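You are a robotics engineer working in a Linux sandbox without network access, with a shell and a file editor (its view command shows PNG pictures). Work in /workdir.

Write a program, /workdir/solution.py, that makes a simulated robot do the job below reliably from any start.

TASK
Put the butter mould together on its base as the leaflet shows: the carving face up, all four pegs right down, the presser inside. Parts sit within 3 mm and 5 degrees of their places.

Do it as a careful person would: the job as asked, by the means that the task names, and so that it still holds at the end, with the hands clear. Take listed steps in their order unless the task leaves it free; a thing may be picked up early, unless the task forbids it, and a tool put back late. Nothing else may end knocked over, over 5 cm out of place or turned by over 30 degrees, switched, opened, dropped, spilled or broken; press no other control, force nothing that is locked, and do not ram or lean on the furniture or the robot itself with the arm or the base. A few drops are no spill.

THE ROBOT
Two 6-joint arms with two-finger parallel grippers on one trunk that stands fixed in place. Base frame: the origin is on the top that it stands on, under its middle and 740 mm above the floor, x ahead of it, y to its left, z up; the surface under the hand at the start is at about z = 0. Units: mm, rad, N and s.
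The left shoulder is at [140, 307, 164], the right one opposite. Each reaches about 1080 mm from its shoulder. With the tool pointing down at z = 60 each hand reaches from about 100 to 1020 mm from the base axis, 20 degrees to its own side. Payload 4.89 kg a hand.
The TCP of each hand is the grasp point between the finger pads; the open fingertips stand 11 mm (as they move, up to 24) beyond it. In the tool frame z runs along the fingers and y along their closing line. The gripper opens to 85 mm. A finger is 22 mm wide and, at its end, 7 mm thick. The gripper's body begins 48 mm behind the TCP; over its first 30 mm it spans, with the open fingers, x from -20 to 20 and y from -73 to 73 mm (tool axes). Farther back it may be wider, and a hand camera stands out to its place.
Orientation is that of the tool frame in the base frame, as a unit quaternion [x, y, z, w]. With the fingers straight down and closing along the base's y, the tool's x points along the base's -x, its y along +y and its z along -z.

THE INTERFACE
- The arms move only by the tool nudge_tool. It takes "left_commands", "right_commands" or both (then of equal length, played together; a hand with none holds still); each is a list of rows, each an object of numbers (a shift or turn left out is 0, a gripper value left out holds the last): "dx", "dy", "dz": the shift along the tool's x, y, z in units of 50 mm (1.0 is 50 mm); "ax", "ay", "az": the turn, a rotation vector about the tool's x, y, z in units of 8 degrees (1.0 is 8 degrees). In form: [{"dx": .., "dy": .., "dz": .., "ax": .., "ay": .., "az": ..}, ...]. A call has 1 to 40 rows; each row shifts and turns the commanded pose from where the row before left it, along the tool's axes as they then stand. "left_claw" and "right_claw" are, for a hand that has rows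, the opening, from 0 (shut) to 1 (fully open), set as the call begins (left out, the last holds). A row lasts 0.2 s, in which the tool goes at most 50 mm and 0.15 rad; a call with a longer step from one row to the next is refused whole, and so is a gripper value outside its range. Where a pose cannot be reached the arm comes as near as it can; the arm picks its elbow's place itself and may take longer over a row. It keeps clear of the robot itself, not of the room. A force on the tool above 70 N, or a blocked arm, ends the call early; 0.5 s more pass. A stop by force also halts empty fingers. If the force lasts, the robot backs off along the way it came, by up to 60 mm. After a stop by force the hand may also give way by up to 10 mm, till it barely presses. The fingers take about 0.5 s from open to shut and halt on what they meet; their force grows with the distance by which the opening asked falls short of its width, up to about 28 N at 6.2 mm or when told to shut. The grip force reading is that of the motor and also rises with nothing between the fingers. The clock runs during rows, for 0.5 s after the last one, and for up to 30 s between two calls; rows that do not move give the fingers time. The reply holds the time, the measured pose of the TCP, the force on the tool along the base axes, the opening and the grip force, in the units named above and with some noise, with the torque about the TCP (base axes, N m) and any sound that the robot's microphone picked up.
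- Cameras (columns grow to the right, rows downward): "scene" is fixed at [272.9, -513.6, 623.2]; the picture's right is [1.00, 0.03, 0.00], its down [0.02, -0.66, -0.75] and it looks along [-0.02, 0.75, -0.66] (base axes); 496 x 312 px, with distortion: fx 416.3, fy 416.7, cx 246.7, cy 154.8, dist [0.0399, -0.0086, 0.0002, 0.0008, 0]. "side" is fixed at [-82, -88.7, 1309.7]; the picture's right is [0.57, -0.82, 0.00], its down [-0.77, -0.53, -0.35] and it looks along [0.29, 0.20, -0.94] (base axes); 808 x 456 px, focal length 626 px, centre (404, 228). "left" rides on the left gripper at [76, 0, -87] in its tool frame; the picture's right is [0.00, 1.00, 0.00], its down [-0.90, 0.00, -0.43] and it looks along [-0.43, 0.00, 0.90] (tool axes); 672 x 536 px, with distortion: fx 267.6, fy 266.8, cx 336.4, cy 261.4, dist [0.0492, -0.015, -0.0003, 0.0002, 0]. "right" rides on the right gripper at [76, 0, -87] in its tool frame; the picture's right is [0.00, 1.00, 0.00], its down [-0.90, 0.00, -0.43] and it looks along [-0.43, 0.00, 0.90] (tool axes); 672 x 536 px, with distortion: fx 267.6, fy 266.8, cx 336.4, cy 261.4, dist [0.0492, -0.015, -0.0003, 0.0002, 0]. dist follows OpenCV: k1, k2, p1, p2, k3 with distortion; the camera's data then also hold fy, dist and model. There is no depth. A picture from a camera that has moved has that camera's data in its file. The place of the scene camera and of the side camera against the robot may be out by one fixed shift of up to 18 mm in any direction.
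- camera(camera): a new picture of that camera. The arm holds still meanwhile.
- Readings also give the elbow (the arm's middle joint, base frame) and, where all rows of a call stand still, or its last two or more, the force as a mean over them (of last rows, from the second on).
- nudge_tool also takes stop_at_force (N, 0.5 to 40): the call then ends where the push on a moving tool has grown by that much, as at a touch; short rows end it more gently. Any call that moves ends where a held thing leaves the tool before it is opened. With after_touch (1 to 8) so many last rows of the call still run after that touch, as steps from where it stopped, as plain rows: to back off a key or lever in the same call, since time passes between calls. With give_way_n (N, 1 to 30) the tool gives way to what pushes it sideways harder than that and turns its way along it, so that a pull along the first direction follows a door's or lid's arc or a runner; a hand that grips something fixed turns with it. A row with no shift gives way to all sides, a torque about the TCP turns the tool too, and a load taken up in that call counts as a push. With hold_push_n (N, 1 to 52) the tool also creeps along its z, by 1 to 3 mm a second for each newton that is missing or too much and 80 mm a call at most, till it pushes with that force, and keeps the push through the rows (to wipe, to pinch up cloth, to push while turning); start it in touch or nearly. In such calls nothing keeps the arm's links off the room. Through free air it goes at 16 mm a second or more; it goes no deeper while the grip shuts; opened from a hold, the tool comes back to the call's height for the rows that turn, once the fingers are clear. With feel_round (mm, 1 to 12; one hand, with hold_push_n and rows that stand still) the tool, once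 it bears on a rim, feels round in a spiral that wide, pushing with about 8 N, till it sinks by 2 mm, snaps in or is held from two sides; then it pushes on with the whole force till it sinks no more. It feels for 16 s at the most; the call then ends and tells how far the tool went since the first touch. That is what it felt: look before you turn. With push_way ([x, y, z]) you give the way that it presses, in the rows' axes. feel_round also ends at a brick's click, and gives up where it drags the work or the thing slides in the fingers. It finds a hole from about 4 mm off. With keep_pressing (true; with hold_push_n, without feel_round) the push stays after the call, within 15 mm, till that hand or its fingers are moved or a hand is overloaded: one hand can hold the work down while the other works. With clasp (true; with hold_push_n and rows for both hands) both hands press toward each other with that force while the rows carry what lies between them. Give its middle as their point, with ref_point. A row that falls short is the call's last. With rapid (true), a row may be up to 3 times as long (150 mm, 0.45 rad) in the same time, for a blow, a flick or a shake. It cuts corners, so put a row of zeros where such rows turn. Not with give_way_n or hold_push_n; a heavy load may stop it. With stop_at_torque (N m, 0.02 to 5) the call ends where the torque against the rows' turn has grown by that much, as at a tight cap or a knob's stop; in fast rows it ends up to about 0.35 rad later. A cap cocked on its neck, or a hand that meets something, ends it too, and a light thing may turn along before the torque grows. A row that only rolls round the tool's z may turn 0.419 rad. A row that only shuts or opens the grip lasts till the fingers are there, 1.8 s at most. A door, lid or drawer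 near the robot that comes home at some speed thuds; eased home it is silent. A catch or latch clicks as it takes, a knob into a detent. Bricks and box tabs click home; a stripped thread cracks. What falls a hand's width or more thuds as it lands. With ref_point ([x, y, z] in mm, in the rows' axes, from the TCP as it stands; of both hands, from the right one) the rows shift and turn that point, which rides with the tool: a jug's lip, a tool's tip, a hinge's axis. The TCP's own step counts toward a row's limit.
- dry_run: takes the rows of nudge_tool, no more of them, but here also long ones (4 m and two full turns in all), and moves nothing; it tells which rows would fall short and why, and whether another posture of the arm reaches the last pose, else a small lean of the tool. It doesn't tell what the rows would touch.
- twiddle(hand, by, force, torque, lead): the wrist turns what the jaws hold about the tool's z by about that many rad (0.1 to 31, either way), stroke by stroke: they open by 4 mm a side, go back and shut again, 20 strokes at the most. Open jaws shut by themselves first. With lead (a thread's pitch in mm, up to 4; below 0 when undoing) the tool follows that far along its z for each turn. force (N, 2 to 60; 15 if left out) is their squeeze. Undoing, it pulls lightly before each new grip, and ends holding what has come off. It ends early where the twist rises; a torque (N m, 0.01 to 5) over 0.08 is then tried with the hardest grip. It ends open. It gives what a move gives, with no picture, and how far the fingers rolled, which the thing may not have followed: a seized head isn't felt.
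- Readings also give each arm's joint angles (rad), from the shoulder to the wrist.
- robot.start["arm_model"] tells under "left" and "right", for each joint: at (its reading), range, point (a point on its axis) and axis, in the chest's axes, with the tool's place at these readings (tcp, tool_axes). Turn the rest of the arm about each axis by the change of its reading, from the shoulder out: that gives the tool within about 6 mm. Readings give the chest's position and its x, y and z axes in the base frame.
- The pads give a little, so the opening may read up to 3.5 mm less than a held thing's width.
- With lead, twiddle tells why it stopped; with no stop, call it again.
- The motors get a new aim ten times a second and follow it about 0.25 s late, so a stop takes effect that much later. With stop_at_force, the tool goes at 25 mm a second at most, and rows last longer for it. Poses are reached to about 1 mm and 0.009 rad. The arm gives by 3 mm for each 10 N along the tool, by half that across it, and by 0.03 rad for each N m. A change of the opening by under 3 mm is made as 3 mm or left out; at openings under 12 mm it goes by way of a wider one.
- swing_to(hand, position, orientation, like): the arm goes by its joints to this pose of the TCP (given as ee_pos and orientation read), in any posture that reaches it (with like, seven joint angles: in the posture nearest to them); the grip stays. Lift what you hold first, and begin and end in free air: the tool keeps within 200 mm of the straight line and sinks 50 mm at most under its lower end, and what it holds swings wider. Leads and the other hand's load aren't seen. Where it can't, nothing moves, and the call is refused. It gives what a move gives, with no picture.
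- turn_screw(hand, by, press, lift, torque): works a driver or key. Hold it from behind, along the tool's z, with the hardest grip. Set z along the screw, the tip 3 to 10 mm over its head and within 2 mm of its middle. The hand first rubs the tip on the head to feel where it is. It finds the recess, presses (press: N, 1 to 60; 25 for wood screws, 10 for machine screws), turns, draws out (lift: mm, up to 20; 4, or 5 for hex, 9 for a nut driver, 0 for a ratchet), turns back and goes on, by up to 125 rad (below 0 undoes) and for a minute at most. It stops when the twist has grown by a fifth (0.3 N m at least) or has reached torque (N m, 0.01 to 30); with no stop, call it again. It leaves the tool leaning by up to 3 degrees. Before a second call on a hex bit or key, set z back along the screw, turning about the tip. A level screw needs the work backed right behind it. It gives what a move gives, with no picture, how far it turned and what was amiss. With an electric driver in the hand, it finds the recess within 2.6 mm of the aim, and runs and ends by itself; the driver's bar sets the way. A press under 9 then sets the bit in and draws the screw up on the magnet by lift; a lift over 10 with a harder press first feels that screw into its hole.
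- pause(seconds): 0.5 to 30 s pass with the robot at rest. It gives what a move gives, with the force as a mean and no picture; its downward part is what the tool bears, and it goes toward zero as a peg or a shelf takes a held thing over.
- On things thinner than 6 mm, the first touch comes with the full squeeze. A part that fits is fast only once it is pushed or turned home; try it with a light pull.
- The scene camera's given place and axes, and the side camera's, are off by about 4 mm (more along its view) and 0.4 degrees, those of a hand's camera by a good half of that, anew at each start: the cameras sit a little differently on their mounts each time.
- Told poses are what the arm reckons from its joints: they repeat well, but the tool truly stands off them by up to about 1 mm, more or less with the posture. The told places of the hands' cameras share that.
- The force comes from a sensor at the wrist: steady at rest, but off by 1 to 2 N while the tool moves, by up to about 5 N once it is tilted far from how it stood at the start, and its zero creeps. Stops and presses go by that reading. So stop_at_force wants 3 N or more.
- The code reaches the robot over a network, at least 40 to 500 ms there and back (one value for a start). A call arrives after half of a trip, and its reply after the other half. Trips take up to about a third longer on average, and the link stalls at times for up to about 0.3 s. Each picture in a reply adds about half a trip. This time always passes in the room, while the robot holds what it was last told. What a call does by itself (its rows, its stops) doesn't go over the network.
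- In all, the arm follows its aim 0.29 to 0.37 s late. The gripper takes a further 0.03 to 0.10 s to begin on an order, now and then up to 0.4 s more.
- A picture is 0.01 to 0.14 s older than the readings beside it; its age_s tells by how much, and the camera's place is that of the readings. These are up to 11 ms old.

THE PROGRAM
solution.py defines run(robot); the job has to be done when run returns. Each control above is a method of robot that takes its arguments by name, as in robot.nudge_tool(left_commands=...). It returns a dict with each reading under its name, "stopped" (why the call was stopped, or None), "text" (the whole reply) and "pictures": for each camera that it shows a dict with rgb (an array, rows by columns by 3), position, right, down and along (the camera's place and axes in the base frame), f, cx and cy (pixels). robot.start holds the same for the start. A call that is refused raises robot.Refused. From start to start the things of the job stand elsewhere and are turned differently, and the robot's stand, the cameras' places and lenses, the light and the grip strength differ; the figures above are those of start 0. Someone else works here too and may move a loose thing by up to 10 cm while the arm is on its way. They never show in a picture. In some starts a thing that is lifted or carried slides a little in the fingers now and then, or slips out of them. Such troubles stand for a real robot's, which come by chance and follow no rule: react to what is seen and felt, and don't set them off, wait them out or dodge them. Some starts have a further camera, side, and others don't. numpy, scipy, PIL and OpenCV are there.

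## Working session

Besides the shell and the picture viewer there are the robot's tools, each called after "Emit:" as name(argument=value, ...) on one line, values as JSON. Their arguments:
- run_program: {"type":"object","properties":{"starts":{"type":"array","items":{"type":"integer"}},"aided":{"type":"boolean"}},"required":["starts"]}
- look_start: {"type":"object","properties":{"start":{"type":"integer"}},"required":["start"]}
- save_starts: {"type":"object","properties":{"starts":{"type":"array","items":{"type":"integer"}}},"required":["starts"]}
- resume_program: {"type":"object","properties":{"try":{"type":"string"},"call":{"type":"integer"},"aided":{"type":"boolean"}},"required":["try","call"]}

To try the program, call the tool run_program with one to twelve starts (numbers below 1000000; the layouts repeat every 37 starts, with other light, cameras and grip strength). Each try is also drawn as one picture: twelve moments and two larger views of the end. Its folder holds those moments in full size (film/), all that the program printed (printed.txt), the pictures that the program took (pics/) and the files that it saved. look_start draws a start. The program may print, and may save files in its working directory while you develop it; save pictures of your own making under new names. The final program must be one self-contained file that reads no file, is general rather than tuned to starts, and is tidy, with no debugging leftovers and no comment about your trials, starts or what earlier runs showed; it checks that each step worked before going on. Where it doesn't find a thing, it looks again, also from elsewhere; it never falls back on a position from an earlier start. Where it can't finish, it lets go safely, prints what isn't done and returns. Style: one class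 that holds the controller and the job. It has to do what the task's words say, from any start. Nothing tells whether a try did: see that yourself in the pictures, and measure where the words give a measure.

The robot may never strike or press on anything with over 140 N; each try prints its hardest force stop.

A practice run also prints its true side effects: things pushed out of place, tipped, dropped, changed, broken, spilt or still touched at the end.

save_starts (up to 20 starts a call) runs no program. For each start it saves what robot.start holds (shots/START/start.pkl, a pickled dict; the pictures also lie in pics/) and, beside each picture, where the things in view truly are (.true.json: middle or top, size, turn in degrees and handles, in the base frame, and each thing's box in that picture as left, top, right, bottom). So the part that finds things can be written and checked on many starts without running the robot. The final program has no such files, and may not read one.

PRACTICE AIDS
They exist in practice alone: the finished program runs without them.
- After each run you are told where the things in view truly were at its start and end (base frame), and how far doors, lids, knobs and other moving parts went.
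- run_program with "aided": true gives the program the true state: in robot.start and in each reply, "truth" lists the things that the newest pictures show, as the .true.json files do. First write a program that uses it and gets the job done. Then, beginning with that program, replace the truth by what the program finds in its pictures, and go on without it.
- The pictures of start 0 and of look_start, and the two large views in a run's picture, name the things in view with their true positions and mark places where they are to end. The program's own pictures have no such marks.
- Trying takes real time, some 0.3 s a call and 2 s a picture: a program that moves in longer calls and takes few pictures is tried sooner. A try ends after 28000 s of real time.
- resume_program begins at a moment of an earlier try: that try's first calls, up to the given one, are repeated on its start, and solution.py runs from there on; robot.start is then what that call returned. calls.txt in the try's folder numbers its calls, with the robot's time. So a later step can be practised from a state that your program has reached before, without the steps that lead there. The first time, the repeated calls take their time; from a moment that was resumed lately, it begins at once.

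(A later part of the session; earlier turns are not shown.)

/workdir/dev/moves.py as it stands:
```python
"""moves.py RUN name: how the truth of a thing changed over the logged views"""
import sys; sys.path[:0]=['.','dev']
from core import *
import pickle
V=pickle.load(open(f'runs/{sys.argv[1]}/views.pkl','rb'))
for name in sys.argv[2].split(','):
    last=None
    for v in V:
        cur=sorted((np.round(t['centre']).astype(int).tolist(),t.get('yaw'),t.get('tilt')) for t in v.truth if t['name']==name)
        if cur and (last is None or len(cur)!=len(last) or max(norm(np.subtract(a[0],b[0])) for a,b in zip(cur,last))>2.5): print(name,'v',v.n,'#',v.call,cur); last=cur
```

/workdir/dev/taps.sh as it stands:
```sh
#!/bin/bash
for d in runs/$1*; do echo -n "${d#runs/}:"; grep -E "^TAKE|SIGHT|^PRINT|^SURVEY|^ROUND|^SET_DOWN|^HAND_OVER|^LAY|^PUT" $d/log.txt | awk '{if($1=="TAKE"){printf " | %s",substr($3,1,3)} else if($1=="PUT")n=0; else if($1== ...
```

Emit:
run_program(starts=[131,138,139,140,141,142,143,144,145,146,147,148], aided=true)

```text
start 131: the program ran to its end; ended at 690 s after 316 calls; force stops 0; side effects: none; picture: runs/043_start131/film.png
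truly, at the start (base frame, mm): mould base middle [293.0, 198.0, 13.0], turned 90.0 degrees; carved plate middle [200.0, 445.0, 7.0], turned -18.0 degrees; end board middle [258.0, -111.0, 28.0], turned 101.0 degrees; side board middle [440.0, 291.0, 28.0], turned -87.0 degrees; end board middle [136.0, 212.0, 28.0], turned -22.0 degrees; side board middle [428.0, 471.0, 28.0], turned 10.0 degrees; corner peg middle [446.0, 67.0, 49.0], turned -77.0 degrees; corner peg middle [457.0, 19.0, 49.0], turned -77.0 degrees; corner peg middle [469.0, -30.0, 49.0], turned -77.0 degrees; corner peg middle [481.0, -78.0, 49.0], turned -77.0 degrees; butter presser middle [125.0, -205.0, 42.0], turned 6.0 degrees; leaflet middle [644.0, 155.0, 133.0], turned -86.0 degrees; buttermilk basin middle [650.0, -310.0, 43.0], turned -90.0 degrees; peg block middle [463.0, -6.0, 18.0], turned -77.0 degrees; butter paddle middle [530.0, 624.0, 7.0], turned 93.0 degrees
truly, at the end (base frame, mm): mould base middle [293.0, 198.0, 13.0], turned 90.0 degrees; carved plate middle [293.0, 197.0, 25.0], turned -90.0 degrees; end board middle [293.0, 260.0, 50.0], turned 0.0 degrees; side board middle [331.0, 197.0, 50.0], turned -90.0 degrees; end board middle [293.0, 134.0, 50.0], turned 0.0 degrees; side board middle [255.0, 197.0, 50.0], turned -90.0 degrees; corner peg middle [331.0, 134.0, 53.0], turned -180.0 degrees; corner peg middle [255.0, 134.0, 53.0], turned -91.0 degrees; corner peg middle [255.0, 260.0, 53.0], turned -60.0 degrees; corner peg middle [331.0, 260.0, 53.0], turned -90.0 degrees; butter presser middle [294.0, 198.0, 74.0], turned 90.0 degrees
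the plate has turned in the fingers
The mould is put together.

start 138: the program ran to its end; ended at 668 s after 299 calls; force stops 0; side effects: none; picture: runs/043_start138/film.png
truly, at the start (base frame, mm): mould base middle [228.0, 108.0, 13.0], turned -68.0 degrees; carved plate middle [168.0, 303.0, 7.0], turned -141.0 degrees; end board middle [417.0, 157.0, 28.0], turned 115.0 degrees; side board middle [318.0, 291.0, 28.0], turned 35.0 degrees; end board middle [167.0, -72.0, 28.0], turned -158.0 degrees; side board middle [279.0, 518.0, 28.0], turned -25.0 degrees; corner peg middle [435.0, 25.0, 49.0], turned -96.0 degrees; corner peg middle [430.0, -24.0, 49.0], turned -96.0 degrees; corner peg middle [424.0, -74.0, 49.0], turned -96.0 degrees; corner peg middle [419.0, -124.0, 49.0], turned -96.0 degrees; butter presser middle [182.0, -197.0, 42.0], turned 0.0 degrees; buttermilk basin middle [650.0, -310.0, 43.0], turned -90.0 degrees; peg block middle [427.0, -49.0, 18.0], turned -96.0 degrees; leaflet middle [630.0, 130.0, 133.0], turned -87.0 degrees; butter paddle middle [530.0, 624.0, 7.0], turned 93.0 degrees
truly, at the end (base frame, mm): mould base middle [228.0, 109.0, 13.0], turned -68.0 degrees; end board middle [204.0, 167.0, 50.0], turned 22.0 degrees; side board middle [263.0, 123.0, 50.0], turned -67.0 degrees; end board middle [252.0, 50.0, 50.0], turned -158.0 degrees; side board middle [192.0, 95.0, 50.0], turned -68.0 degrees; corner peg middle [216.0, 37.0, 53.0], turned -67.0 degrees; corner peg middle [169.0, 153.0, 53.0], turned -158.0 degrees; corner peg middle [287.0, 64.0, 53.0], turned -68.0 degrees; corner peg middle [239.0, 181.0, 53.0], turned -158.0 degrees; butter presser middle [228.0,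 108.0, 74.0], turned 112.0 degrees
The mould is put together.

start 139: the program ran to its end; ended at 598 s after 299 calls; force stops 0; side effects: none; picture: runs/043_start139/film.png
truly, at the start (base frame, mm): mould base middle [205.0, 53.0, 13.0], turned -162.0 degrees; carved plate middle [187.0, 277.0, 7.0], turned 158.0 degrees; end board middle [447.0, -200.0, 28.0], turned 26.0 degrees; side board middle [407.0, 249.0, 28.0], turned -100.0 degrees; end board middle [280.0, -137.0, 28.0], turned 118.0 degrees; side board middle [483.0, 202.0, 28.0], turned -69.0 degrees; corner peg middle [373.0, 85.0, 49.0], turned -73.0 degrees; corner peg middle [387.0, 37.0, 49.0], turned -73.0 degrees; corner peg middle [402.0, -11.0, 49.0], turned -73.0 degrees; corner peg middle [417.0, -59.0, 49.0], turned -73.0 degrees; butter presser middle [320.0, -328.0, 42.0], turned -52.0 degrees; leaflet middle [650.0, 66.0, 133.0], turned -86.0 degrees; buttermilk basin middle [650.0, -360.0, 43.0], turned -90.0 degrees; peg block middle [395.0, 13.0, 18.0], turned -73.0 degrees; chicory canister middle [690.0, -680.0, 67.0], turned -82.0 degrees
truly, at the end (base frame, mm): mould base middle [205.0, 53.0, 13.0], turned -162.0 degrees; carved plate middle [204.0, 53.0, 25.0], turned -161.0 degrees; end board middle [264.0, 73.0, 50.0], turned 108.0 degrees; side board middle [193.0, 90.0, 50.0], turned -162.0 degrees; end board middle [144.0, 34.0, 50.0], turned 108.0 degrees; side board middle [216.0, 17.0, 50.0], turned -162.0 degrees; corner peg middle [156.0, -3.0, 53.0], turned -72.0 degrees; corner peg middle [253.0, 109.0, 53.0], turned -71.0 degrees; corner peg middle [132.0, 70.0, 53.0], turned -72.0 degrees; corner peg middle [276.0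, 37.0, 53.0], turned -131.0 degrees; butter presser middle [205.0, 53.0, 74.0], turned 18.0 degrees
The mould is put together.

start 140: the program ran to its end; ended at 1010 s after 367 calls; force stops 0; side effects: none; picture: runs/043_start140/film.png
truly, at the start (base frame, mm): mould base middle [228.0, 259.0, 13.0], turned -89.0 degrees; carved plate middle [212.0, 470.0, 7.0], turned 114.0 degrees; end board middle [262.0, -104.0, 28.0], turned 160.0 degrees; side board middle [362.0, 359.0, 28.0], turned 60.0 degrees; end board middle [290.0, 51.0, 28.0], turned 135.0 degrees; side board middle [454.0, 366.0, 28.0], turned -99.0 degrees; corner peg middle [435.0, 19.0, 49.0], turned -84.0 degrees; corner peg middle [440.0, -31.0, 49.0], turned -84.0 degrees; corner peg middle [445.0, -81.0, 49.0], turned -84.0 degrees; corner peg middle [451.0, -130.0, 49.0], turned -84.0 degrees; butter presser middle [201.0, -225.0, 42.0], turned -172.0 degrees; buttermilk basin middle [650.0, -310.0, 43.0], turned -90.0 degrees; peg block middle [443.0, -56.0, 18.0], turned -84.0 degrees; leaflet middle [609.0, 66.0, 133.0], turned -91.0 degrees; butter paddle middle [530.0, 624.0, 7.0], turned 93.0 degrees
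truly, at the end (base frame, mm): mould base middle [226.0, 260.0, 13.0], turned -90.0 degrees; carved plate middle [226.0, 260.0, 25.0], turned 91.0 degrees; end board middle [226.0, 307.0, 40.0], turned -173.0 degrees; side board middle [280.0, 50.0, 28.0], turned -135.0 degrees; end board middle [226.0, 196.0, 50.0], turned -180.0 degrees; side board middle [454.0, 366.0, 28.0], turned -99.0 degrees; corner peg middle [435.0, 19.0, 49.0], turned -84.0 degrees; corner peg middle [440.0, -31.0, 49.0], turned -84.0 degrees; corner peg middle [445.0, -81.0, 49.0], turned -84.0 degrees; corner peg middle [451.0, -130.0, 49.0], turned -84.0 degrees; butter presser middle [201.0, -225.0, 42.0], turned -172.0 degrees
the end board isn't where it was
the side board doesn't go into its place
the end board isn't where it was
the end board isn't where it was
the end board isn't where it was
the end board isn't where it was
the end board isn't where it was
Not in place: end board, side board, peg, presser

start 141: the program ran to its end; ended at 882 s after 390 calls; force stops 0; side effects: none; picture: runs/043_start141/film.png
truly, at the start (base frame, mm): mould base middle [275.0, 129.0, 13.0], turned 11.0 degrees; carved plate middle [39.0, 209.0, 7.0], turned -6.0 degrees; end board middle [159.0, -12.0, 28.0], turned -159.0 degrees; side board middle [338.0, 343.0, 28.0], turned 58.0 degrees; end board middle [66.0, -93.0, 28.0], turned 106.0 degrees; side board middle [447.0, 356.0, 28.0], turned 92.0 degrees; corner peg middle [286.0, -32.0, 49.0], turned -63.0 degrees; corner peg middle [308.0, -77.0, 49.0], turned -63.0 degrees; corner peg middle [331.0, -122.0, 49.0], turned -63.0 degrees; corner peg middle [353.0, -166.0, 49.0], turned -63.0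 degrees; butter presser middle [221.0, -272.0, 42.0], turned 153.0 degrees; leaflet middle [568.0, -19.0, 133.0], turned -86.0 degrees; buttermilk basin middle [600.0, -360.0, 43.0], turned -90.0 degrees; chicory canister middle [640.0, -680.0, 67.0], turned -82.0 degrees; peg block middle [319.0, -99.0, 18.0], turned -63.0 degrees
truly, at the end (base frame, mm): mould base middle [276.0, 131.0, 13.0], turned 11.0 degrees; carved plate middle [275.0, 131.0, 25.0], turned 11.0 degrees; end board middle [214.0, 118.0, 50.0], turned -78.0 degrees; side board middle [268.0, 168.0, 50.0], turned 11.0 degrees; end board middle [338.0, 143.0, 50.0], turned 101.0 degrees; side board middle [283.0, 93.0, 50.0], turned 11.0 degrees; corner peg middle [221.0, 81.0, 53.0], turned -79.0 degrees; corner peg middle [207.0, 155.0, 53.0], turned -63.0 degrees; corner peg middle [345.0, 106.0, 53.0], turned -49.0 degrees; corner peg middle [330.0, 180.0, 53.0], turned -19.0 degrees; butter presser middle [277.0, 131.0, 74.0], turned -169.0 degrees
the plate slipped out of the right hand
the plate slipped out of the right hand
the side board slipped out of the left hand
The mould is put together.

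start 142: the program ran to its end; ended at 605 s after 297 calls; force stops 0; side effects: none; picture: runs/043_start142/film.png
truly, at the start (base frame, mm): mould base middle [301.0, -127.0, 13.0], turned 93.0 degrees; carved plate middle [110.0, -89.0, 7.0], turned 127.0 degrees; end board middle [55.0, -226.0, 28.0], turned -153.0 degrees; side board middle [236.0, 142.0, 28.0], turned -17.0 degrees; end board middle [164.0, -226.0, 28.0], turned -64.0 degrees; side board middle [598.0, 9.0, 28.0], turned -13.0 degrees; corner peg middle [453.0, -250.0, 49.0], turned -97.0 degrees; corner peg middle [447.0, -300.0, 49.0], turned -97.0 degrees; corner peg middle [441.0, -349.0, 49.0], turned -97.0 degrees; corner peg middle [435.0, -399.0, 49.0], turned -97.0 degrees; butter presser middle [343.0, -480.0, 42.0], turned -90.0 degrees; leaflet middle [630.0, -247.0, 133.0], turned -89.0 degrees; peg block middle [444.0, -324.0, 18.0], turned -97.0 degrees; buttermilk basin middle [650.0, -610.0, 43.0], turned -90.0 degrees
truly, at the end (base frame, mm): mould base middle [299.0, -127.0, 13.0], turned 92.0 degrees; carved plate middle [300.0, -127.0, 25.0], turned 92.0 degrees; end board middle [298.0, -64.0, 50.0], turned -178.0 degrees; side board middle [338.0, -126.0, 50.0], turned 92.0 degrees; end board middle [302.0, -190.0, 50.0], turned 2.0 degrees; side board middle [262.0, -128.0, 50.0], turned 92.0 degrees; corner peg middle [264.0, -191.0, 53.0], turned -88.0 degrees; corner peg middle [339.0, -189.0, 53.0], turned 1.0 degrees; corner peg middle [336.0, -63.0, 53.0], turned -88.0 degrees; corner peg middle [260.0, -65.0, 53.0], turned 2.0 degrees; butter presser middle [299.0, -128.0, 74.0], turned -87.0 degrees
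The mould is put together.

start 143: the program ran to its end; ended at 604 s after 299 calls; force stops 0; side effects: none; picture: runs/043_start143/film.png
truly, at the start (base frame, mm): mould base middle [317.0, 81.0, 13.0], turned 85.0 degrees; carved plate middle [145.0, 254.0, 7.0], turned 104.0 degrees; end board middle [161.0, -11.0, 28.0], turned -50.0 degrees; side board middle [281.0, 282.0, 28.0], turned -52.0 degrees; end board middle [357.0, -362.0, 28.0], turned 26.0 degrees; side board middle [449.0, 166.0, 28.0], turned -68.0 degrees; corner peg middle [400.0, -96.0, 49.0], turned -78.0 degrees; corner peg middle [411.0, -145.0, 49.0], turned -78.0 degrees; corner peg middle [422.0, -194.0, 49.0], turned -78.0 degrees; corner peg middle [433.0, -243.0, 49.0], turned -78.0 degrees; butter presser middle [210.0, -181.0, 42.0], turned 2.0 degrees; leaflet middle [618.0, 20.0, 133.0], turned -93.0 degrees; buttermilk basin middle [650.0, -410.0, 43.0], turned -90.0 degrees; chicory canister middle [690.0, -730.0, 67.0], turned -82.0 degrees; peg block middle [416.0, -169.0, 18.0], turned -78.0 degrees
truly, at the end (base frame, mm): mould base middle [316.0, 81.0, 13.0], turned 85.0 degrees; carved plate middle [316.0, 81.0, 25.0], turned 85.0 degrees; end board middle [311.0, 19.0, 50.0], turned -4.0 degrees; side board middle [278.0, 84.0, 50.0], turned -95.0 degrees; end board middle [321.0, 144.0, 50.0], turned -5.0 degrees; side board middle [354.0, 78.0, 50.0], turned -95.0 degrees; corner peg middle [273.0, 22.0, 53.0], turned -155.0 degrees; corner peg middle [349.0, 16.0, 53.0], turned 175.0 degrees; corner peg middle [359.0, 141.0, 53.0], turned -65.0 degrees; corner peg middle [283.0, 147.0, 53.0], turned -65.0 degrees; butter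 presser middle [317.0, 82.0, 74.0], turned 85.0 degrees
The mould is put together.

start 144: the program ran to its end; ended at 1179 s after 426 calls; force stops 0; side effects: none; picture: runs/043_start144/film.png
truly, at the start (base frame, mm): mould base middle [383.0, 198.0, 13.0], turned 147.0 degrees; carved plate middle [195.0, 416.0, 7.0], turned -169.0 degrees; end board middle [238.0, -28.0, 28.0], turned 167.0 degrees; side board middle [461.0, 443.0, 28.0], turned -77.0 degrees; end board middle [496.0, -92.0, 28.0], turned 80.0 degrees; side board middle [172.0, 108.0, 28.0], turned 60.0 degrees; corner peg middle [411.0, 18.0, 49.0], turned -98.0 degrees; corner peg middle [404.0, -31.0, 49.0], turned -98.0 degrees; corner peg middle [398.0, -81.0, 49.0], turned -98.0 degrees; corner peg middle [391.0, -130.0, 49.0], turned -98.0 degrees; butter presser middle [112.0, -105.0, 42.0], turned -38.0 degrees; leaflet middle [656.0, 188.0, 133.0], turned -92.0 degrees; buttermilk basin middle [650.0, -310.0, 43.0], turned -90.0 degrees; peg block middle [401.0, -56.0, 18.0], turned -98.0 degrees; butter paddle middle [530.0, 624.0, 7.0], turned 93.0 degrees
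truly, at the end (base frame, mm): mould base middle [384.0, 199.0, 13.0], turned 146.0 degrees; carved plate middle [384.0, 198.0, 25.0], turned -34.0 degrees; end board middle [331.0, 233.0, 50.0], turned 57.0 degrees; side board middle [405.0, 231.0, 50.0], turned -33.0 degrees; end board middle [436.0, 164.0, 50.0], turned 57.0 degrees; side board middle [363.0, 167.0, 50.0], turned 146.0 degrees; corner peg middle [415.0, 132.0, 53.0], turned -34.0 degrees; corner peg middle [310.0, 202.0, 53.0], turned -34.0 degrees; corner peg middle [457.0, 196.0, 53.0], turned 71.0 degrees; corner peg middle [352.0, 265.0, 53.0], turned -63.0 degrees; butter presser middle [384.0, 200.0, 74.0], turned 146.0 degrees
the plate has turned in the fingers
the fingers missed the plate
the fingers missed the plate
the fingers missed the plate
the plate had to be put down
the end board slipped out of the left hand
The mould is put together.

start 145: the program ran to its end; ended at 1473 s after 344 calls; force stops 0; side effects: none; picture: runs/043_start145/film.png
truly, at the start (base frame, mm): mould base middle [315.0, 180.0, 13.0], turned -90.0 degrees; carved plate middle [303.0, 361.0, 7.0], turned 16.0 degrees; end board middle [175.0, 57.0, 28.0], turned 49.0 degrees; side board middle [110.0, 264.0, 28.0], turned 170.0 degrees; end board middle [454.0, 176.0, 28.0], turned -171.0 degrees; side board middle [307.0, 524.0, 28.0], turned 75.0 degrees; corner peg middle [399.0, 22.0, 49.0], turned -129.0 degrees; corner peg middle [367.0, -17.0, 49.0], turned -129.0 degrees; corner peg middle [336.0, -56.0, 49.0], turned -129.0 degrees; corner peg middle [305.0, -95.0, 49.0], turned -129.0 degrees; butter presser middle [327.0, -283.0, 42.0], turned 21.0 degrees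; leaflet middle [642.0, 190.0, 133.0], turned -96.0 degrees; buttermilk basin middle [650.0, -310.0, 43.0], turned -90.0 degrees; peg block middle [352.0, -36.0, 18.0], turned -129.0 degrees; butter paddle middle [530.0, 624.0, 7.0], turned 93.0 degrees
truly, at the end (base frame, mm): mould base middle [315.0, 180.0, 13.0], turned -89.0 degrees; carved plate middle [315.0, 180.0, 25.0], turned 91.0 degrees; end board middle [314.0, 223.0, 40.0], turned 177.0 degrees; side board middle [110.0, 264.0, 28.0], turned 170.0 degrees; end board middle [315.0, 117.0, 50.0], turned -179.0 degrees; side board middle [307.0, 524.0, 28.0], turned 75.0 degrees; corner peg middle [399.0, 22.0, 49.0], turned -129.0 degrees; corner peg middle [367.0, -17.0, 49.0], turned -129.0 degrees; corner peg middle [336.0, -56.0, 49.0], turned -129.0 degrees; corner peg middle [305.0, -95.0, 49.0], turned -129.0 degrees; butter presser middle [327.0, -283.0, 42.0], turned 21.0 degrees; leaflet middle [642.0, 190.0, 133.0], turned -96.0 degrees; peg block middle [352.0, -36.0, 18.0], turned -129.0 degrees; butter paddle middle [530.0, 624.0, 7.0], turned 93.0 degrees
the plate slipped out of the right hand
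the end board slipped out of the left hand
the end board has turned in the fingers
the end board doesn't go into its place
the end board isn't seen to sit right
the left arm was stopped on its way
the left arm finds no way
the left arm finds no way
Not in place: end board, side board, peg, presser

start 146: the program ran to its end; ended at 985 s after 403 calls; force stops 0; side effects: none; picture: runs/043_start146/film.png
truly, at the start (base frame, mm): mould base middle [282.0, 107.0, 13.0], turned -126.0 degrees; carved plate middle [153.0, 313.0, 7.0], turned -176.0 degrees; end board middle [119.0, -70.0, 28.0], turned 74.0 degrees; side board middle [295.0, 318.0, 28.0], turned 99.0 degrees; end board middle [419.0, -116.0, 28.0], turned -83.0 degrees; side board middle [536.0, 277.0, 28.0], turned 11.0 degrees; corner peg middle [339.0, -65.0, 49.0], turned -91.0 degrees; corner peg middle [338.0, -115.0, 49.0], turned -91.0 degrees; corner peg middle [336.0, -165.0, 49.0], turned -91.0 degrees; corner peg middle [335.0, -215.0, 49.0], turned -91.0 degrees; butter presser middle [216.0, -345.0, 42.0], turned -56.0 degrees; leaflet middle [636.0, -7.0, 133.0], turned -94.0 degrees; buttermilk basin middle [650.0, -410.0, 43.0], turned -90.0 degrees; chicory canister middle [690.0, -730.0, 67.0], turned -82.0 degrees; peg block middle [337.0, -140.0, 18.0], turned -91.0 degrees
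truly, at the end (base frame, mm): mould base middle [282.0, 107.0, 13.0], turned -125.0 degrees; end board middle [245.0, 55.0, 50.0], turned 144.0 degrees; side board middle [313.0, 85.0, 50.0], turned 55.0 degrees; end board middle [318.0, 159.0, 50.0], turned -35.0 degrees; side board middle [250.0, 129.0, 50.0], turned 55.0 degrees; corner peg middle [276.0, 34.0, 53.0], turned 113.0 degrees; corner peg middle [214.0, 78.0, 53.0], turned -65.0 degrees; corner peg middle [349.0, 137.0, 53.0], turned 144.0 degrees; corner peg middle [288.0, 180.0, 53.0], turned -65.0 degrees; butter presser middle [281.0, 106.0, 74.0], turned 54.0 degrees
the plate has turned in the fingers
the left arm finds no way
the side board slipped out of the left hand
The mould is put together.

start 147: the program ran to its end; ended at 717 s after 334 calls; force stops 0; side effects: none; picture: runs/043_start147/film.png
truly, at the start (base frame, mm): mould base middle [281.0, 195.0, 13.0], turned 2.0 degrees; carved plate middle [211.0, 482.0, 7.0], turned -154.0 degrees; end board middle [139.0, -87.0, 28.0], turned 171.0 degrees; side board middle [503.0, 365.0, 28.0], turned 77.0 degrees; end board middle [312.0, 87.0, 28.0], turned 1.0 degrees; side board middle [385.0, 380.0, 28.0], turned -8.0 degrees; corner peg middle [473.0, 10.0, 49.0], turned -109.0 degrees; corner peg middle [456.0, -38.0, 49.0], turned -109.0 degrees; corner peg middle [440.0, -85.0, 49.0], turned -109.0 degrees; corner peg middle [424.0, -132.0, 49.0], turned -109.0 degrees; butter presser middle [274.0, -218.0, 42.0], turned 154.0 degrees; leaflet middle [657.0, 198.0, 133.0], turned -92.0 degrees; peg block middle [448.0, -61.0, 18.0], turned -109.0 degrees; buttermilk basin middle [650.0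, -310.0, 43.0], turned -90.0 degrees
truly, at the end (base frame, mm): mould base middle [281.0, 196.0, 13.0], turned 2.0 degrees; carved plate middle [281.0, 196.0, 25.0], turned -178.0 degrees; end board middle [217.0, 193.0, 50.0], turned -88.0 degrees; side board middle [282.0, 157.0, 50.0], turned 2.0 degrees; end board middle [344.0, 198.0, 50.0], turned 92.0 degrees; side board middle [279.0, 234.0, 50.0], turned -178.0 degrees; corner peg middle [219.0, 156.0, 53.0], turned -89.0 degrees; corner peg middle [345.0, 160.0, 53.0], turned -178.0 degrees; corner peg middle [216.0, 231.0, 53.0], turned -124.0 degrees; corner peg middle [342.0, 236.0, 53.0], turned -118.0 degrees; butter presser middle [281.0, 196.0, 74.0], turned -179.0 degrees
the peg slipped out of the left hand
The mould is put together.

start 148: the program ran to its end; ended at 668 s after 313 calls; force stops 0; side effects: none; picture: runs/043_start148/film.png
truly, at the start (base frame, mm): mould base middle [276.0, 218.0, 13.0], turned 13.0 degrees; carved plate middle [19.0, 102.0, 7.0], turned 5.0 degrees; end board middle [140.0, 54.0, 28.0], turned 22.0 degrees; side board middle [276.0, 403.0, 28.0], turned -58.0 degrees; end board middle [115.0, 245.0, 28.0], turned -55.0 degrees; side board middle [414.0, 447.0, 28.0], turned 93.0 degrees; corner peg middle [334.0, 76.0, 49.0], turned -67.0 degrees; corner peg middle [353.0, 30.0, 49.0], turned -67.0 degrees; corner peg middle [373.0, -16.0, 49.0], turned -67.0 degrees; corner peg middle [392.0, -62.0, 49.0], turned -67.0 degrees; butter presser middle [164.0, -69.0, 42.0], turned 32.0 degrees; leaflet middle [549.0, 130.0, 133.0], turned -90.0 degrees; butter paddle middle [430.0, 624.0, 7.0], turned 93.0 degrees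; peg block middle [363.0, 7.0, 18.0], turned -67.0 degrees; butter paddle middle [430.0, 738.0, 7.0], turned 86.0 degrees; buttermilk basin middle [550.0, -310.0, 43.0], turned -90.0 degrees
truly, at the end (base frame, mm): mould base middle [276.0, 219.0, 13.0], turned 13.0 degrees; carved plate middle [276.0, 219.0, 25.0], turned 14.0 degrees; end board middle [337.0, 233.0, 50.0], turned 103.0 degrees; side board middle [267.0, 256.0, 50.0], turned 14.0 degrees; end board middle [215.0, 203.0, 50.0], turned -77.0 degrees; side board middle [285.0, 181.0, 50.0], turned 14.0 degrees; corner peg middle [224.0, 167.0, 53.0], turned -75.0 degrees; corner peg middle [346.0, 196.0, 53.0], turned -165.0 degrees; corner peg middle [329.0, 270.0, 53.0], turned -165.0 degrees; corner peg middle [206.0, 240.0, 53.0], turned -16.0 degrees; butter presser middle [277.0, 219.0, 74.0], turned 13.0 degrees
The mould is put together.
```

```bash
cd /workdir && for s in 140 145 144 146; do bash dev/taps.sh 043_start$s | cut -c1-900; done; python dev/moves.py 043_start140 "end board" | cut -c1-150; grep -n "PRINT\|^TAKE\|^PUT" runs/043_start140/log.txt | head -24
```

```text
043_start140: SURVEY | pla 0.4 | end 0.2 | end [ the end board isn't where it was] ROUND SET_DOWN | end HAND_OVER 0.2 | end -0.7 | sid 25.1 26.0 24.4 31.2 24.7 26.8 24.3 24.4 [ the side board doesn't go into its place] ROUND SET_DOWN | end [ the end board isn't where it was] ROUND | end [ the end board isn't where it was] ROUND | end [ the end board isn't where it was] ROUND | end [ the end board isn't where it was] ROUND | end [ the end board isn't where it was] [ Not in place: end board, side board, peg, presser]
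043_start145: SURVEY | pla [ the plate slipped out of the right hand] ROUND | pla 0.6 | end 0.3 | end [ the end board slipped out of the left hand] ROUND | end 12.0 11.9 11.7 11.7 11.5 11.6 12.4 [ the end board has turned in the fingers] 13.2 13.4 8.2 8.0 8.0 8.1 8.5 8.3 [ the end board doesn't go into its place] ROUND -0.3 [ the end board isn't seen to sit right] ROUND SURVEY [ the left arm was stopped on its way] SURVEY ROUND ROUND | end [ the left arm finds no way] ROUND SURVEY | end [ the left arm finds no way] [ Not in place: end board, side board, peg, presser]
043_start144: SURVEY | pla [ the plate has turned in the fingers] HAND_OVER [ the fingers missed the plate] ROUND HAND_OVER [ the fingers missed the plate] ROUND HAND_OVER [ the fingers missed the plate] ROUND LAY_DOWN [ the plate had to be put down] ROUND | pla 0.5 | end [ the end board slipped out of the left hand] ROUND | end 0.1 | end HAND_OVER 0.4 | sid 0.2 | sid 0.5 | peg -0.2 | peg 0.3 | peg -0.1 | peg 0.4 | pre 36.8 -0.4 ROUND [ The mould is put together.]
043_start146: SURVEY | pla [ the plate has turned in the fingers] HAND_OVER [ the left arm finds no way] ROUND HAND_OVER SET_DOWN | pla 0.3 | end 0.0 | end 0.4 | sid [ the side board slipped out of the left hand] ROUND | end 0.4 | sid HAND_OVER -0.0 | sid 0.1 | peg 0.7 | peg 0.8 | peg -0.0 | peg -0.0 | pre 37.7 3.1 ROUND [ The mould is put together.]
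end board v 0 # 6 [([262, -104, 28], 160.0, 0), ([290, 51, 28], 135.0, 0)]
end board v 22 # 68 [([229, 196, 147], -179.0, 0), ([262, -104, 28], 160.0, 0)]
end board v 23 # 70 [([229, 197, 75], -179.0, 0), ([262, -104, 28], 160.0, 0)]
end board v 24 # 78 [([228, 198, 50], -179.0, 0), ([262, -104, 28], 160.0, 0)]
end board v 29 # 95 [([227, 197, 50], -179.0, 0), ([228, 323, 147], -180.0, 0)]
end board v 30 # 97 [([227, 197, 50], -179.0, 0), ([228, 323, 75], -180.0, 0)]
end board v 31 # 105 [([227, 219, 40], -178.0, 90), ([227, 323, 50], -180.0, 0)]
end board v 32 # 108 [([80, 176, 181], 106.0, 0), ([227, 219, 40], -178.0, 90)]
end board v 33 # 110 [([171, 58, 181], 166.0, 0), ([227, 219, 40], -178.0, 90)]
end board v 34 # 112 [([227, 219, 40], -178.0, 90), ([374, 217, 183], -74.0, 0)]
end board v 35 # 114 [([227, 219, 40], -178.0, 90), ([282, 335, 182], -14.0, 0)]
end board v 36 # 116 [([227, 219, 40], -178.0, 90), ([231, 50, 148], -45.0, 0)]
end board v 37 # 121 [([227, 219, 40], -178.0, 90), ([229, 51, 28], -45.0, 0)]
end board v 41 # 136 [([181, -50, 160], 180.0, 46), ([229, 51, 28], -45.0, 0)]
end board v 43 # 144 [([228, 197, 147], -179.0, 0), ([229, 51, 28], -45.0, 0)]
end board v 44 # 146 [([228, 197, 75], -179.0, 0), ([229, 51, 28], -45.0, 0)]
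end board v 45 # 154 [([227, 197, 50], -179.0, 0), ([229, 51, 28], -45.0, 0)]
end board v 50 # 174 [([225, 323, 148], -179.0, 0), ([227, 197, 50], -179.0, 0)]
end board v 51 # 176 [([226, 323, 73], -179.0, 4), ([227, 197, 50], -179.0, 0)]
end board v 52 # 184 [([226, 323, 50], -179.0, 0), ([227, 197, 50], -179.0, 0)]
end board v 58 # 204 [([226, 197, 50], -179.0, 0), ([226, 323, 50], -180.0, 0)]
end board v 59 # 209 [([226, 196, 50], -180.0, 0), ([228, 305, 43], -174.0, 90)]
end board v 62 # 225 [([226, 196, 50], 180.0, 0), ([226, 307, 40], -173.0, 90)]
end board v 63 # 231 [([226, 196, 50], 180.0, 0), ([227, 307, 43], -173.0, 90)]
end board v 64 # 236 [([226, 196, 50], -180.0, 0), ([226, 307, 40], -173.0, 90)]
61:TAKE right plate w59 c13.5 tilt15
79:PUT right
119:TAKE right end board w16 c0.0 tilt0
138:PUT right
181:TAKE right end board w16 c0.0 tilt0
198:PUT right
232:PRINT the end board isn't where it was
287:TAKE right end board w59 c12.0 tilt90
323:PUT left
370:TAKE right end board w16 c3.0 tilt0
390:PUT right
440:TAKE left side board w16 c2.0 tilt0
461:PUT left
592:PRINT the side board doesn't go into its place
652:TAKE left end board w59 c27.0 tilt45
665:PRINT the end board isn't where it was
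715:TAKE right end board w59 c27.0 tilt45
728:PRINT the end board isn't where it was
778:TAKE left end board w59 c27.0 tilt45
790:PRINT the end board isn't where it was
840:TAKE right end board w59 c27.0 tilt45
853:PRINT the end board isn't where it was
901:TAKE left end board w59 c27.0 tilt45
914:PRINT the end board isn't where it was
```

```bash
cd /workdir && sed -n 198,233p runs/043_start140/log.txt | grep -v "n0 at\|TRAVEL" | cut -c1-150; echo; sed -n 461,530p runs/043_start140/log.txt | grep "rows\|SIGHT\|end board" | cut -c1-150;  python dev/sv.py 043_start140 30 31 58 59 -z 136,100,536,420,1.6
```

```text
PUT right
  #94 t223.5 r rows16  pos [227.6 322.9 175.5] F [ 0.  -0.1 -0.2] w 16.0 g 28 
  #95 look v29
    fit v29 end board a0.81 n103 at [227.33 322.91 119.43] step [ 0.08  0.01 -0.07  0.02 -0.12 -0.06]
    fit v29 base a0.93 n292 at [227.2  259.5   -0.32] step [-0.35  0.09 -0.07  0.14 -0.05 -0.01]
    fit v29 base a0.93 n292 at [227.17 259.49  -0.32] step [-0.02  0.02  0.    0.09 -0.03 -0.  ]
    fit v29 plate a0.96 n137 at [226.56 259.89  16.88] step [ 0.6   0.81 -0.43 -0.02  0.    0.04]
    fit v29 side board a0.92 n131 at [361.53 358.79  -0.03] step [-0.25 -0.35 -0.25 -0.11 -0.   -0.1 ]
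    fit v29 end board a0.82 n175 at [227.17 195.91  21.23] step [ 0.14  0.43 -0.33 -0.01  0.02  0.3 ]
    SIGHT end board h 97.8 [-0.6  -0.4  97.75  0.07  0.09 -0.27]
  #96 t225.9 r rows7  pos [227.7 322.9 103.2] F [-0.2  0.2  0.3] w 16.0 g 28 
  #97 look v30
    fit v30 end board a0.81 n101 at [227.35 322.89  47.09] step [ 0.09 -0.01 -0.03  0.05 -0.13 -0.02]
    fit v30 base a0.87 n266 at [227.44 259.82  -0.58] step [ 0.31 -0.25 -0.26  0.05 -0.01 -0.13]
    fit v30 base a0.83 n247 at [227.5  259.8   -0.56] step [-0.01 -0.06  0.01  0.07 -0.02 -0.06]
    fit v30 plate a0.96 n133 at [226.85 260.15  17.13] step [0.55 0.77 0.08 0.04 0.02 0.23]
    fit v30 side board a0.89 n85 at [361.87 358.95  -0.24] step [ 0.06 -0.58 -0.46 -0.03 -0.01 -0.26]
    fit v30 end board a0.87 n175 at [227.24 196.02  21.06] step [ 0.19  0.63 -0.24 -0.03  0.02  0.35]
    SIGHT end board h 25.7 [-0.38 -0.08 25.66  0.15  0.02 -0.19]
  #98 t227.8 r rows5 {'stop_at': 5.0} pos [228.9 323.7  91. ] F [0.3 0.6 0.3] w 16.0 g 28 
  #99 t232.1 r rows18 {'stop_at': 5.0} pos [225.9 324.8  85.2] F [-0.7  0.1 -0.2] w 16.0 g 28 
  #100 t233.4 r rows3 {'stop_at': 5.0} pos [226.4 323.   84.7] F [0.2 0.5 0. ] w 16.0 g 28 
  #101 t234.9 r rows4 {'stop_at': 5.0} pos [226.4 321.3  81.6] F [-0.4  1.3  0.8] w 16.0 g 28 
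  #102 t236.4 r rows4 {'stop_at': 5.0} pos [223.  321.9  81.7] F [1.5 0.2 0. ] w 16.0 g 27 
  #103 t241.0 r rows20 {'stop_at': 5.0} pos [225.9 321.8  78.3] F [0.6 0.5 0.4] w 16.0 g 28 
  #104 t242.7 r rows6 {'stop_at': 5.0} pos [226.7 322.5  77.9] F [-0.1  0.6  1. ] w 16.0 g 28 in row 5 (right hand): the force on the tool changed by 
  #105 look v31
    fit v31 end board a0.88 n94 at [225.99 322.49  21.75] step [ 0.02  0.03 -0.04  0.03  0.06 -0.02]
    fit v31 base a0.87 n209 at [226.64 259.33  -0.44] step [-0.48  0.81  0.14  0.07  0.05  0.09]
    fit v31 base a0.86 n211 at [226.63 259.34  -0.46] step [ 0.01  0.01 -0.02  0.03  0.04  0.  ]
    fit v31 plate a0.72 n106 at [225.69 258.94  17.26] step [-0.19  1.16  0.08  0.01  0.02 -0.48]
    fit v31 side board a0.78 n69 at [361.63 358.83  -0.28] step [-0.17 -0.43 -0.5   0.02 -0.02 -0.35]
    fit v31 end board a0.19 n144 at [226.41 198.41  20.57] step [ 0.3  -2.23 -0.92 -0.    0.05 -1.54]
PRINT the end board isn't where it was
REVIEW

  #201 t471.5 l rows10  pos [264.3 269.6 175.6] F [-0.7 -0.3  0. ] w 16.0 g 28 
    fit v57 end board a0.60 n65 at [226.36 196.73  20.65] step [-0.55 -0.26 -0.16  0.    0.01  0.84]
    fit v57 end board a0.66 n74 at [226.17 321.74  21.63] step [-0.09  0.48 -0.04 -0.    0.02 -0.81]
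    SIGHT side board h 98.2 [ 0.46 -1.36 97.76 -0.33 -0.36  0.  ]
  #203 t473.7 l rows6  pos [263.4 269.4 124.1] F [-0.8  0.1 -0.4] w 16.0 g 28 
    fit v58 end board a0.48 n57 at [226.41 196.89  21.13] step [-0.45  0.01 -0.17 -0.01  0.    1.49]
    fit v58 end board a0.62 n32 at [226.17 322.26  22.12] step [-0.05  0.4   0.01  0.   -0.   -0.53]
    SIGHT side board h 45.8 [-0.46  0.04 45.7  -0.02 -0.08  0.01]
  #205 t476.2 l rows8 {'stop_at': 5.0} pos [266.  271.1 112.6] F [-0.3 -0.4  0.6] w 16.0 g 28 
  #206 t478.5 l rows8 {'stop_at': 5.0} pos [265.1 271.6 106.3] F [ 0.  -0.5  2.4] w 16.0 g 28 
  #207 t479.8 l rows3 {'stop_at': 5.0} pos [265.3 274.2 106. ] F [ 0.  -0.6  3.2] w 16.0 g 28 
  #208 t484.7 l rows19 {'stop_at': 5.0} pos [266.2 271.6 103.5] F [ 0.  -1.1  3.1] w 16.0 g 28 in row 19 (left hand): the force on the tool changed by
    fit v59 end board a0.60 n48 at [225.97 196.58  21.29] step [ 0.04  0.25 -0.25 -0.    0.    1.02]
    fit v59 end board a0.07 n24 at [226.35 322.75  22.29] step [-0.21 -0.16 -0.    0.   -0.   -0.03]
    SIGHT side board h 25.1 [ 1.77 -2.61 24.92  0.02 -0.22  0.11]
  #210 t489.4 l rows18 {'stop_at': 5.0} pos [264.5 269.5 112.8] F [-0.8 -1.2 -0.8] w 16.0 g 28 
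  #211 t491.7 l rows8 {'stop_at': 5.0} pos [266.2 269.  104.9] F [-0.2 -0.1 -0.1] w 16.0 g 28 
  #212 t493.1 l rows4 {'stop_at': 5.0} pos [265.9 265.7 104.5] F [-0.5  0.2  0.3] w 16.0 g 28 
  #213 t496.3 l rows18 {'stop_at': 5.0} pos [265.7 267.6 103.5] F [-0.4 -0.6  2.2] w 16.0 g 28 in row 13 (left hand): the force on the tool changed by
    fit v60 end board a0.60 n48 at [225.87 195.59  21.24] step [ 0.11  1.2  -0.24 -0.   -0.    0.57]
    fit v60 end board a0.04 n18 at [224.98 324.64  22.18] step [ 1.03 -2.1   0.02  0.   -0.   -0.11]
    SIGHT side board h 26.0 [-1.2  -2.17 24.76 -0.05 -1.32 -0.42]
  #215 t502.6 l rows26 {'stop_at': 5.0} pos [266.  269.4 111.7] F [-0.3 -0.7 -0.5] w 16.0 g 28 
  #216 t504.8 l rows8 {'stop_at': 5.0} pos [265.9 271.6 105.8] F [ 0.2 -1.3  2.8] w 16.0 g 28 
  #217 t506.3 l rows4 {'stop_at': 5.0} pos [266.2 274.2 105.6] F [-0.1 -2.   3.5] w 16.0 g 28 
  #218 t510.8 l rows19 {'stop_at': 5.0} pos [266.9 271.8 102.6] F [ 1.2 -0.3  7. ] w 16.0 g 28 
  #219 t512.0 l rows6 {'stop_at': 5.0} pos [266.6 271.8 102.8] F [ 0.1 -1.4  2. ] w 16.0 g 28 in row 3 (left hand): the force on the tool changed by a
    fit v61 end board a0.58 n48 at [226.41 196.43  21.49] step [-0.01  0.52 -0.33 -0.    0.    0.52]
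    fit v61 end board a0.10 n25 at [226.44 322.74  22.42] step [-0.03 -0.02 -0.    0.   -0.   -0.02]
    SIGHT side board h 24.4 [ 1.45 -2.63 24.13  0.04 -0.26 -0.22]
  #221 t514.4 l rows7 {'stop_at': 5.0} pos [266.5 269.3 116.2] F [-0.5 -0.2 -0.2] w 16.0 g 28 
  #222 t516.7 l rows8 {'stop_at': 5.0} pos [266.2 271.3 108.2] F [-0.4 -0.6  0.3] w 16.0 g 28 
  #223 t518.6 l rows6 {'stop_at': 5.0} pos [267.1 264.6 108.3] F [-0.3  0.  -0.2] w 16.0 g 28 
  #224 t520.2 l rows19 {'stop_at': 5.0} pos [267.6 265.9 107.6] F [-0.9  0.   0.6] w 16.0 g 28 in row 5 (left hand): the force on the tool changed by 
    fit v62 end board a0.74 n60 at [226.3  196.59  21.71] step [-0.01  0.32 -0.16  0.01  0.   -0.48]
    fit v62 end board a0.07 n22 at [225.49 321.98  22.43] step [ 0.79  0.69  0.   -0.    0.    0.19]
```

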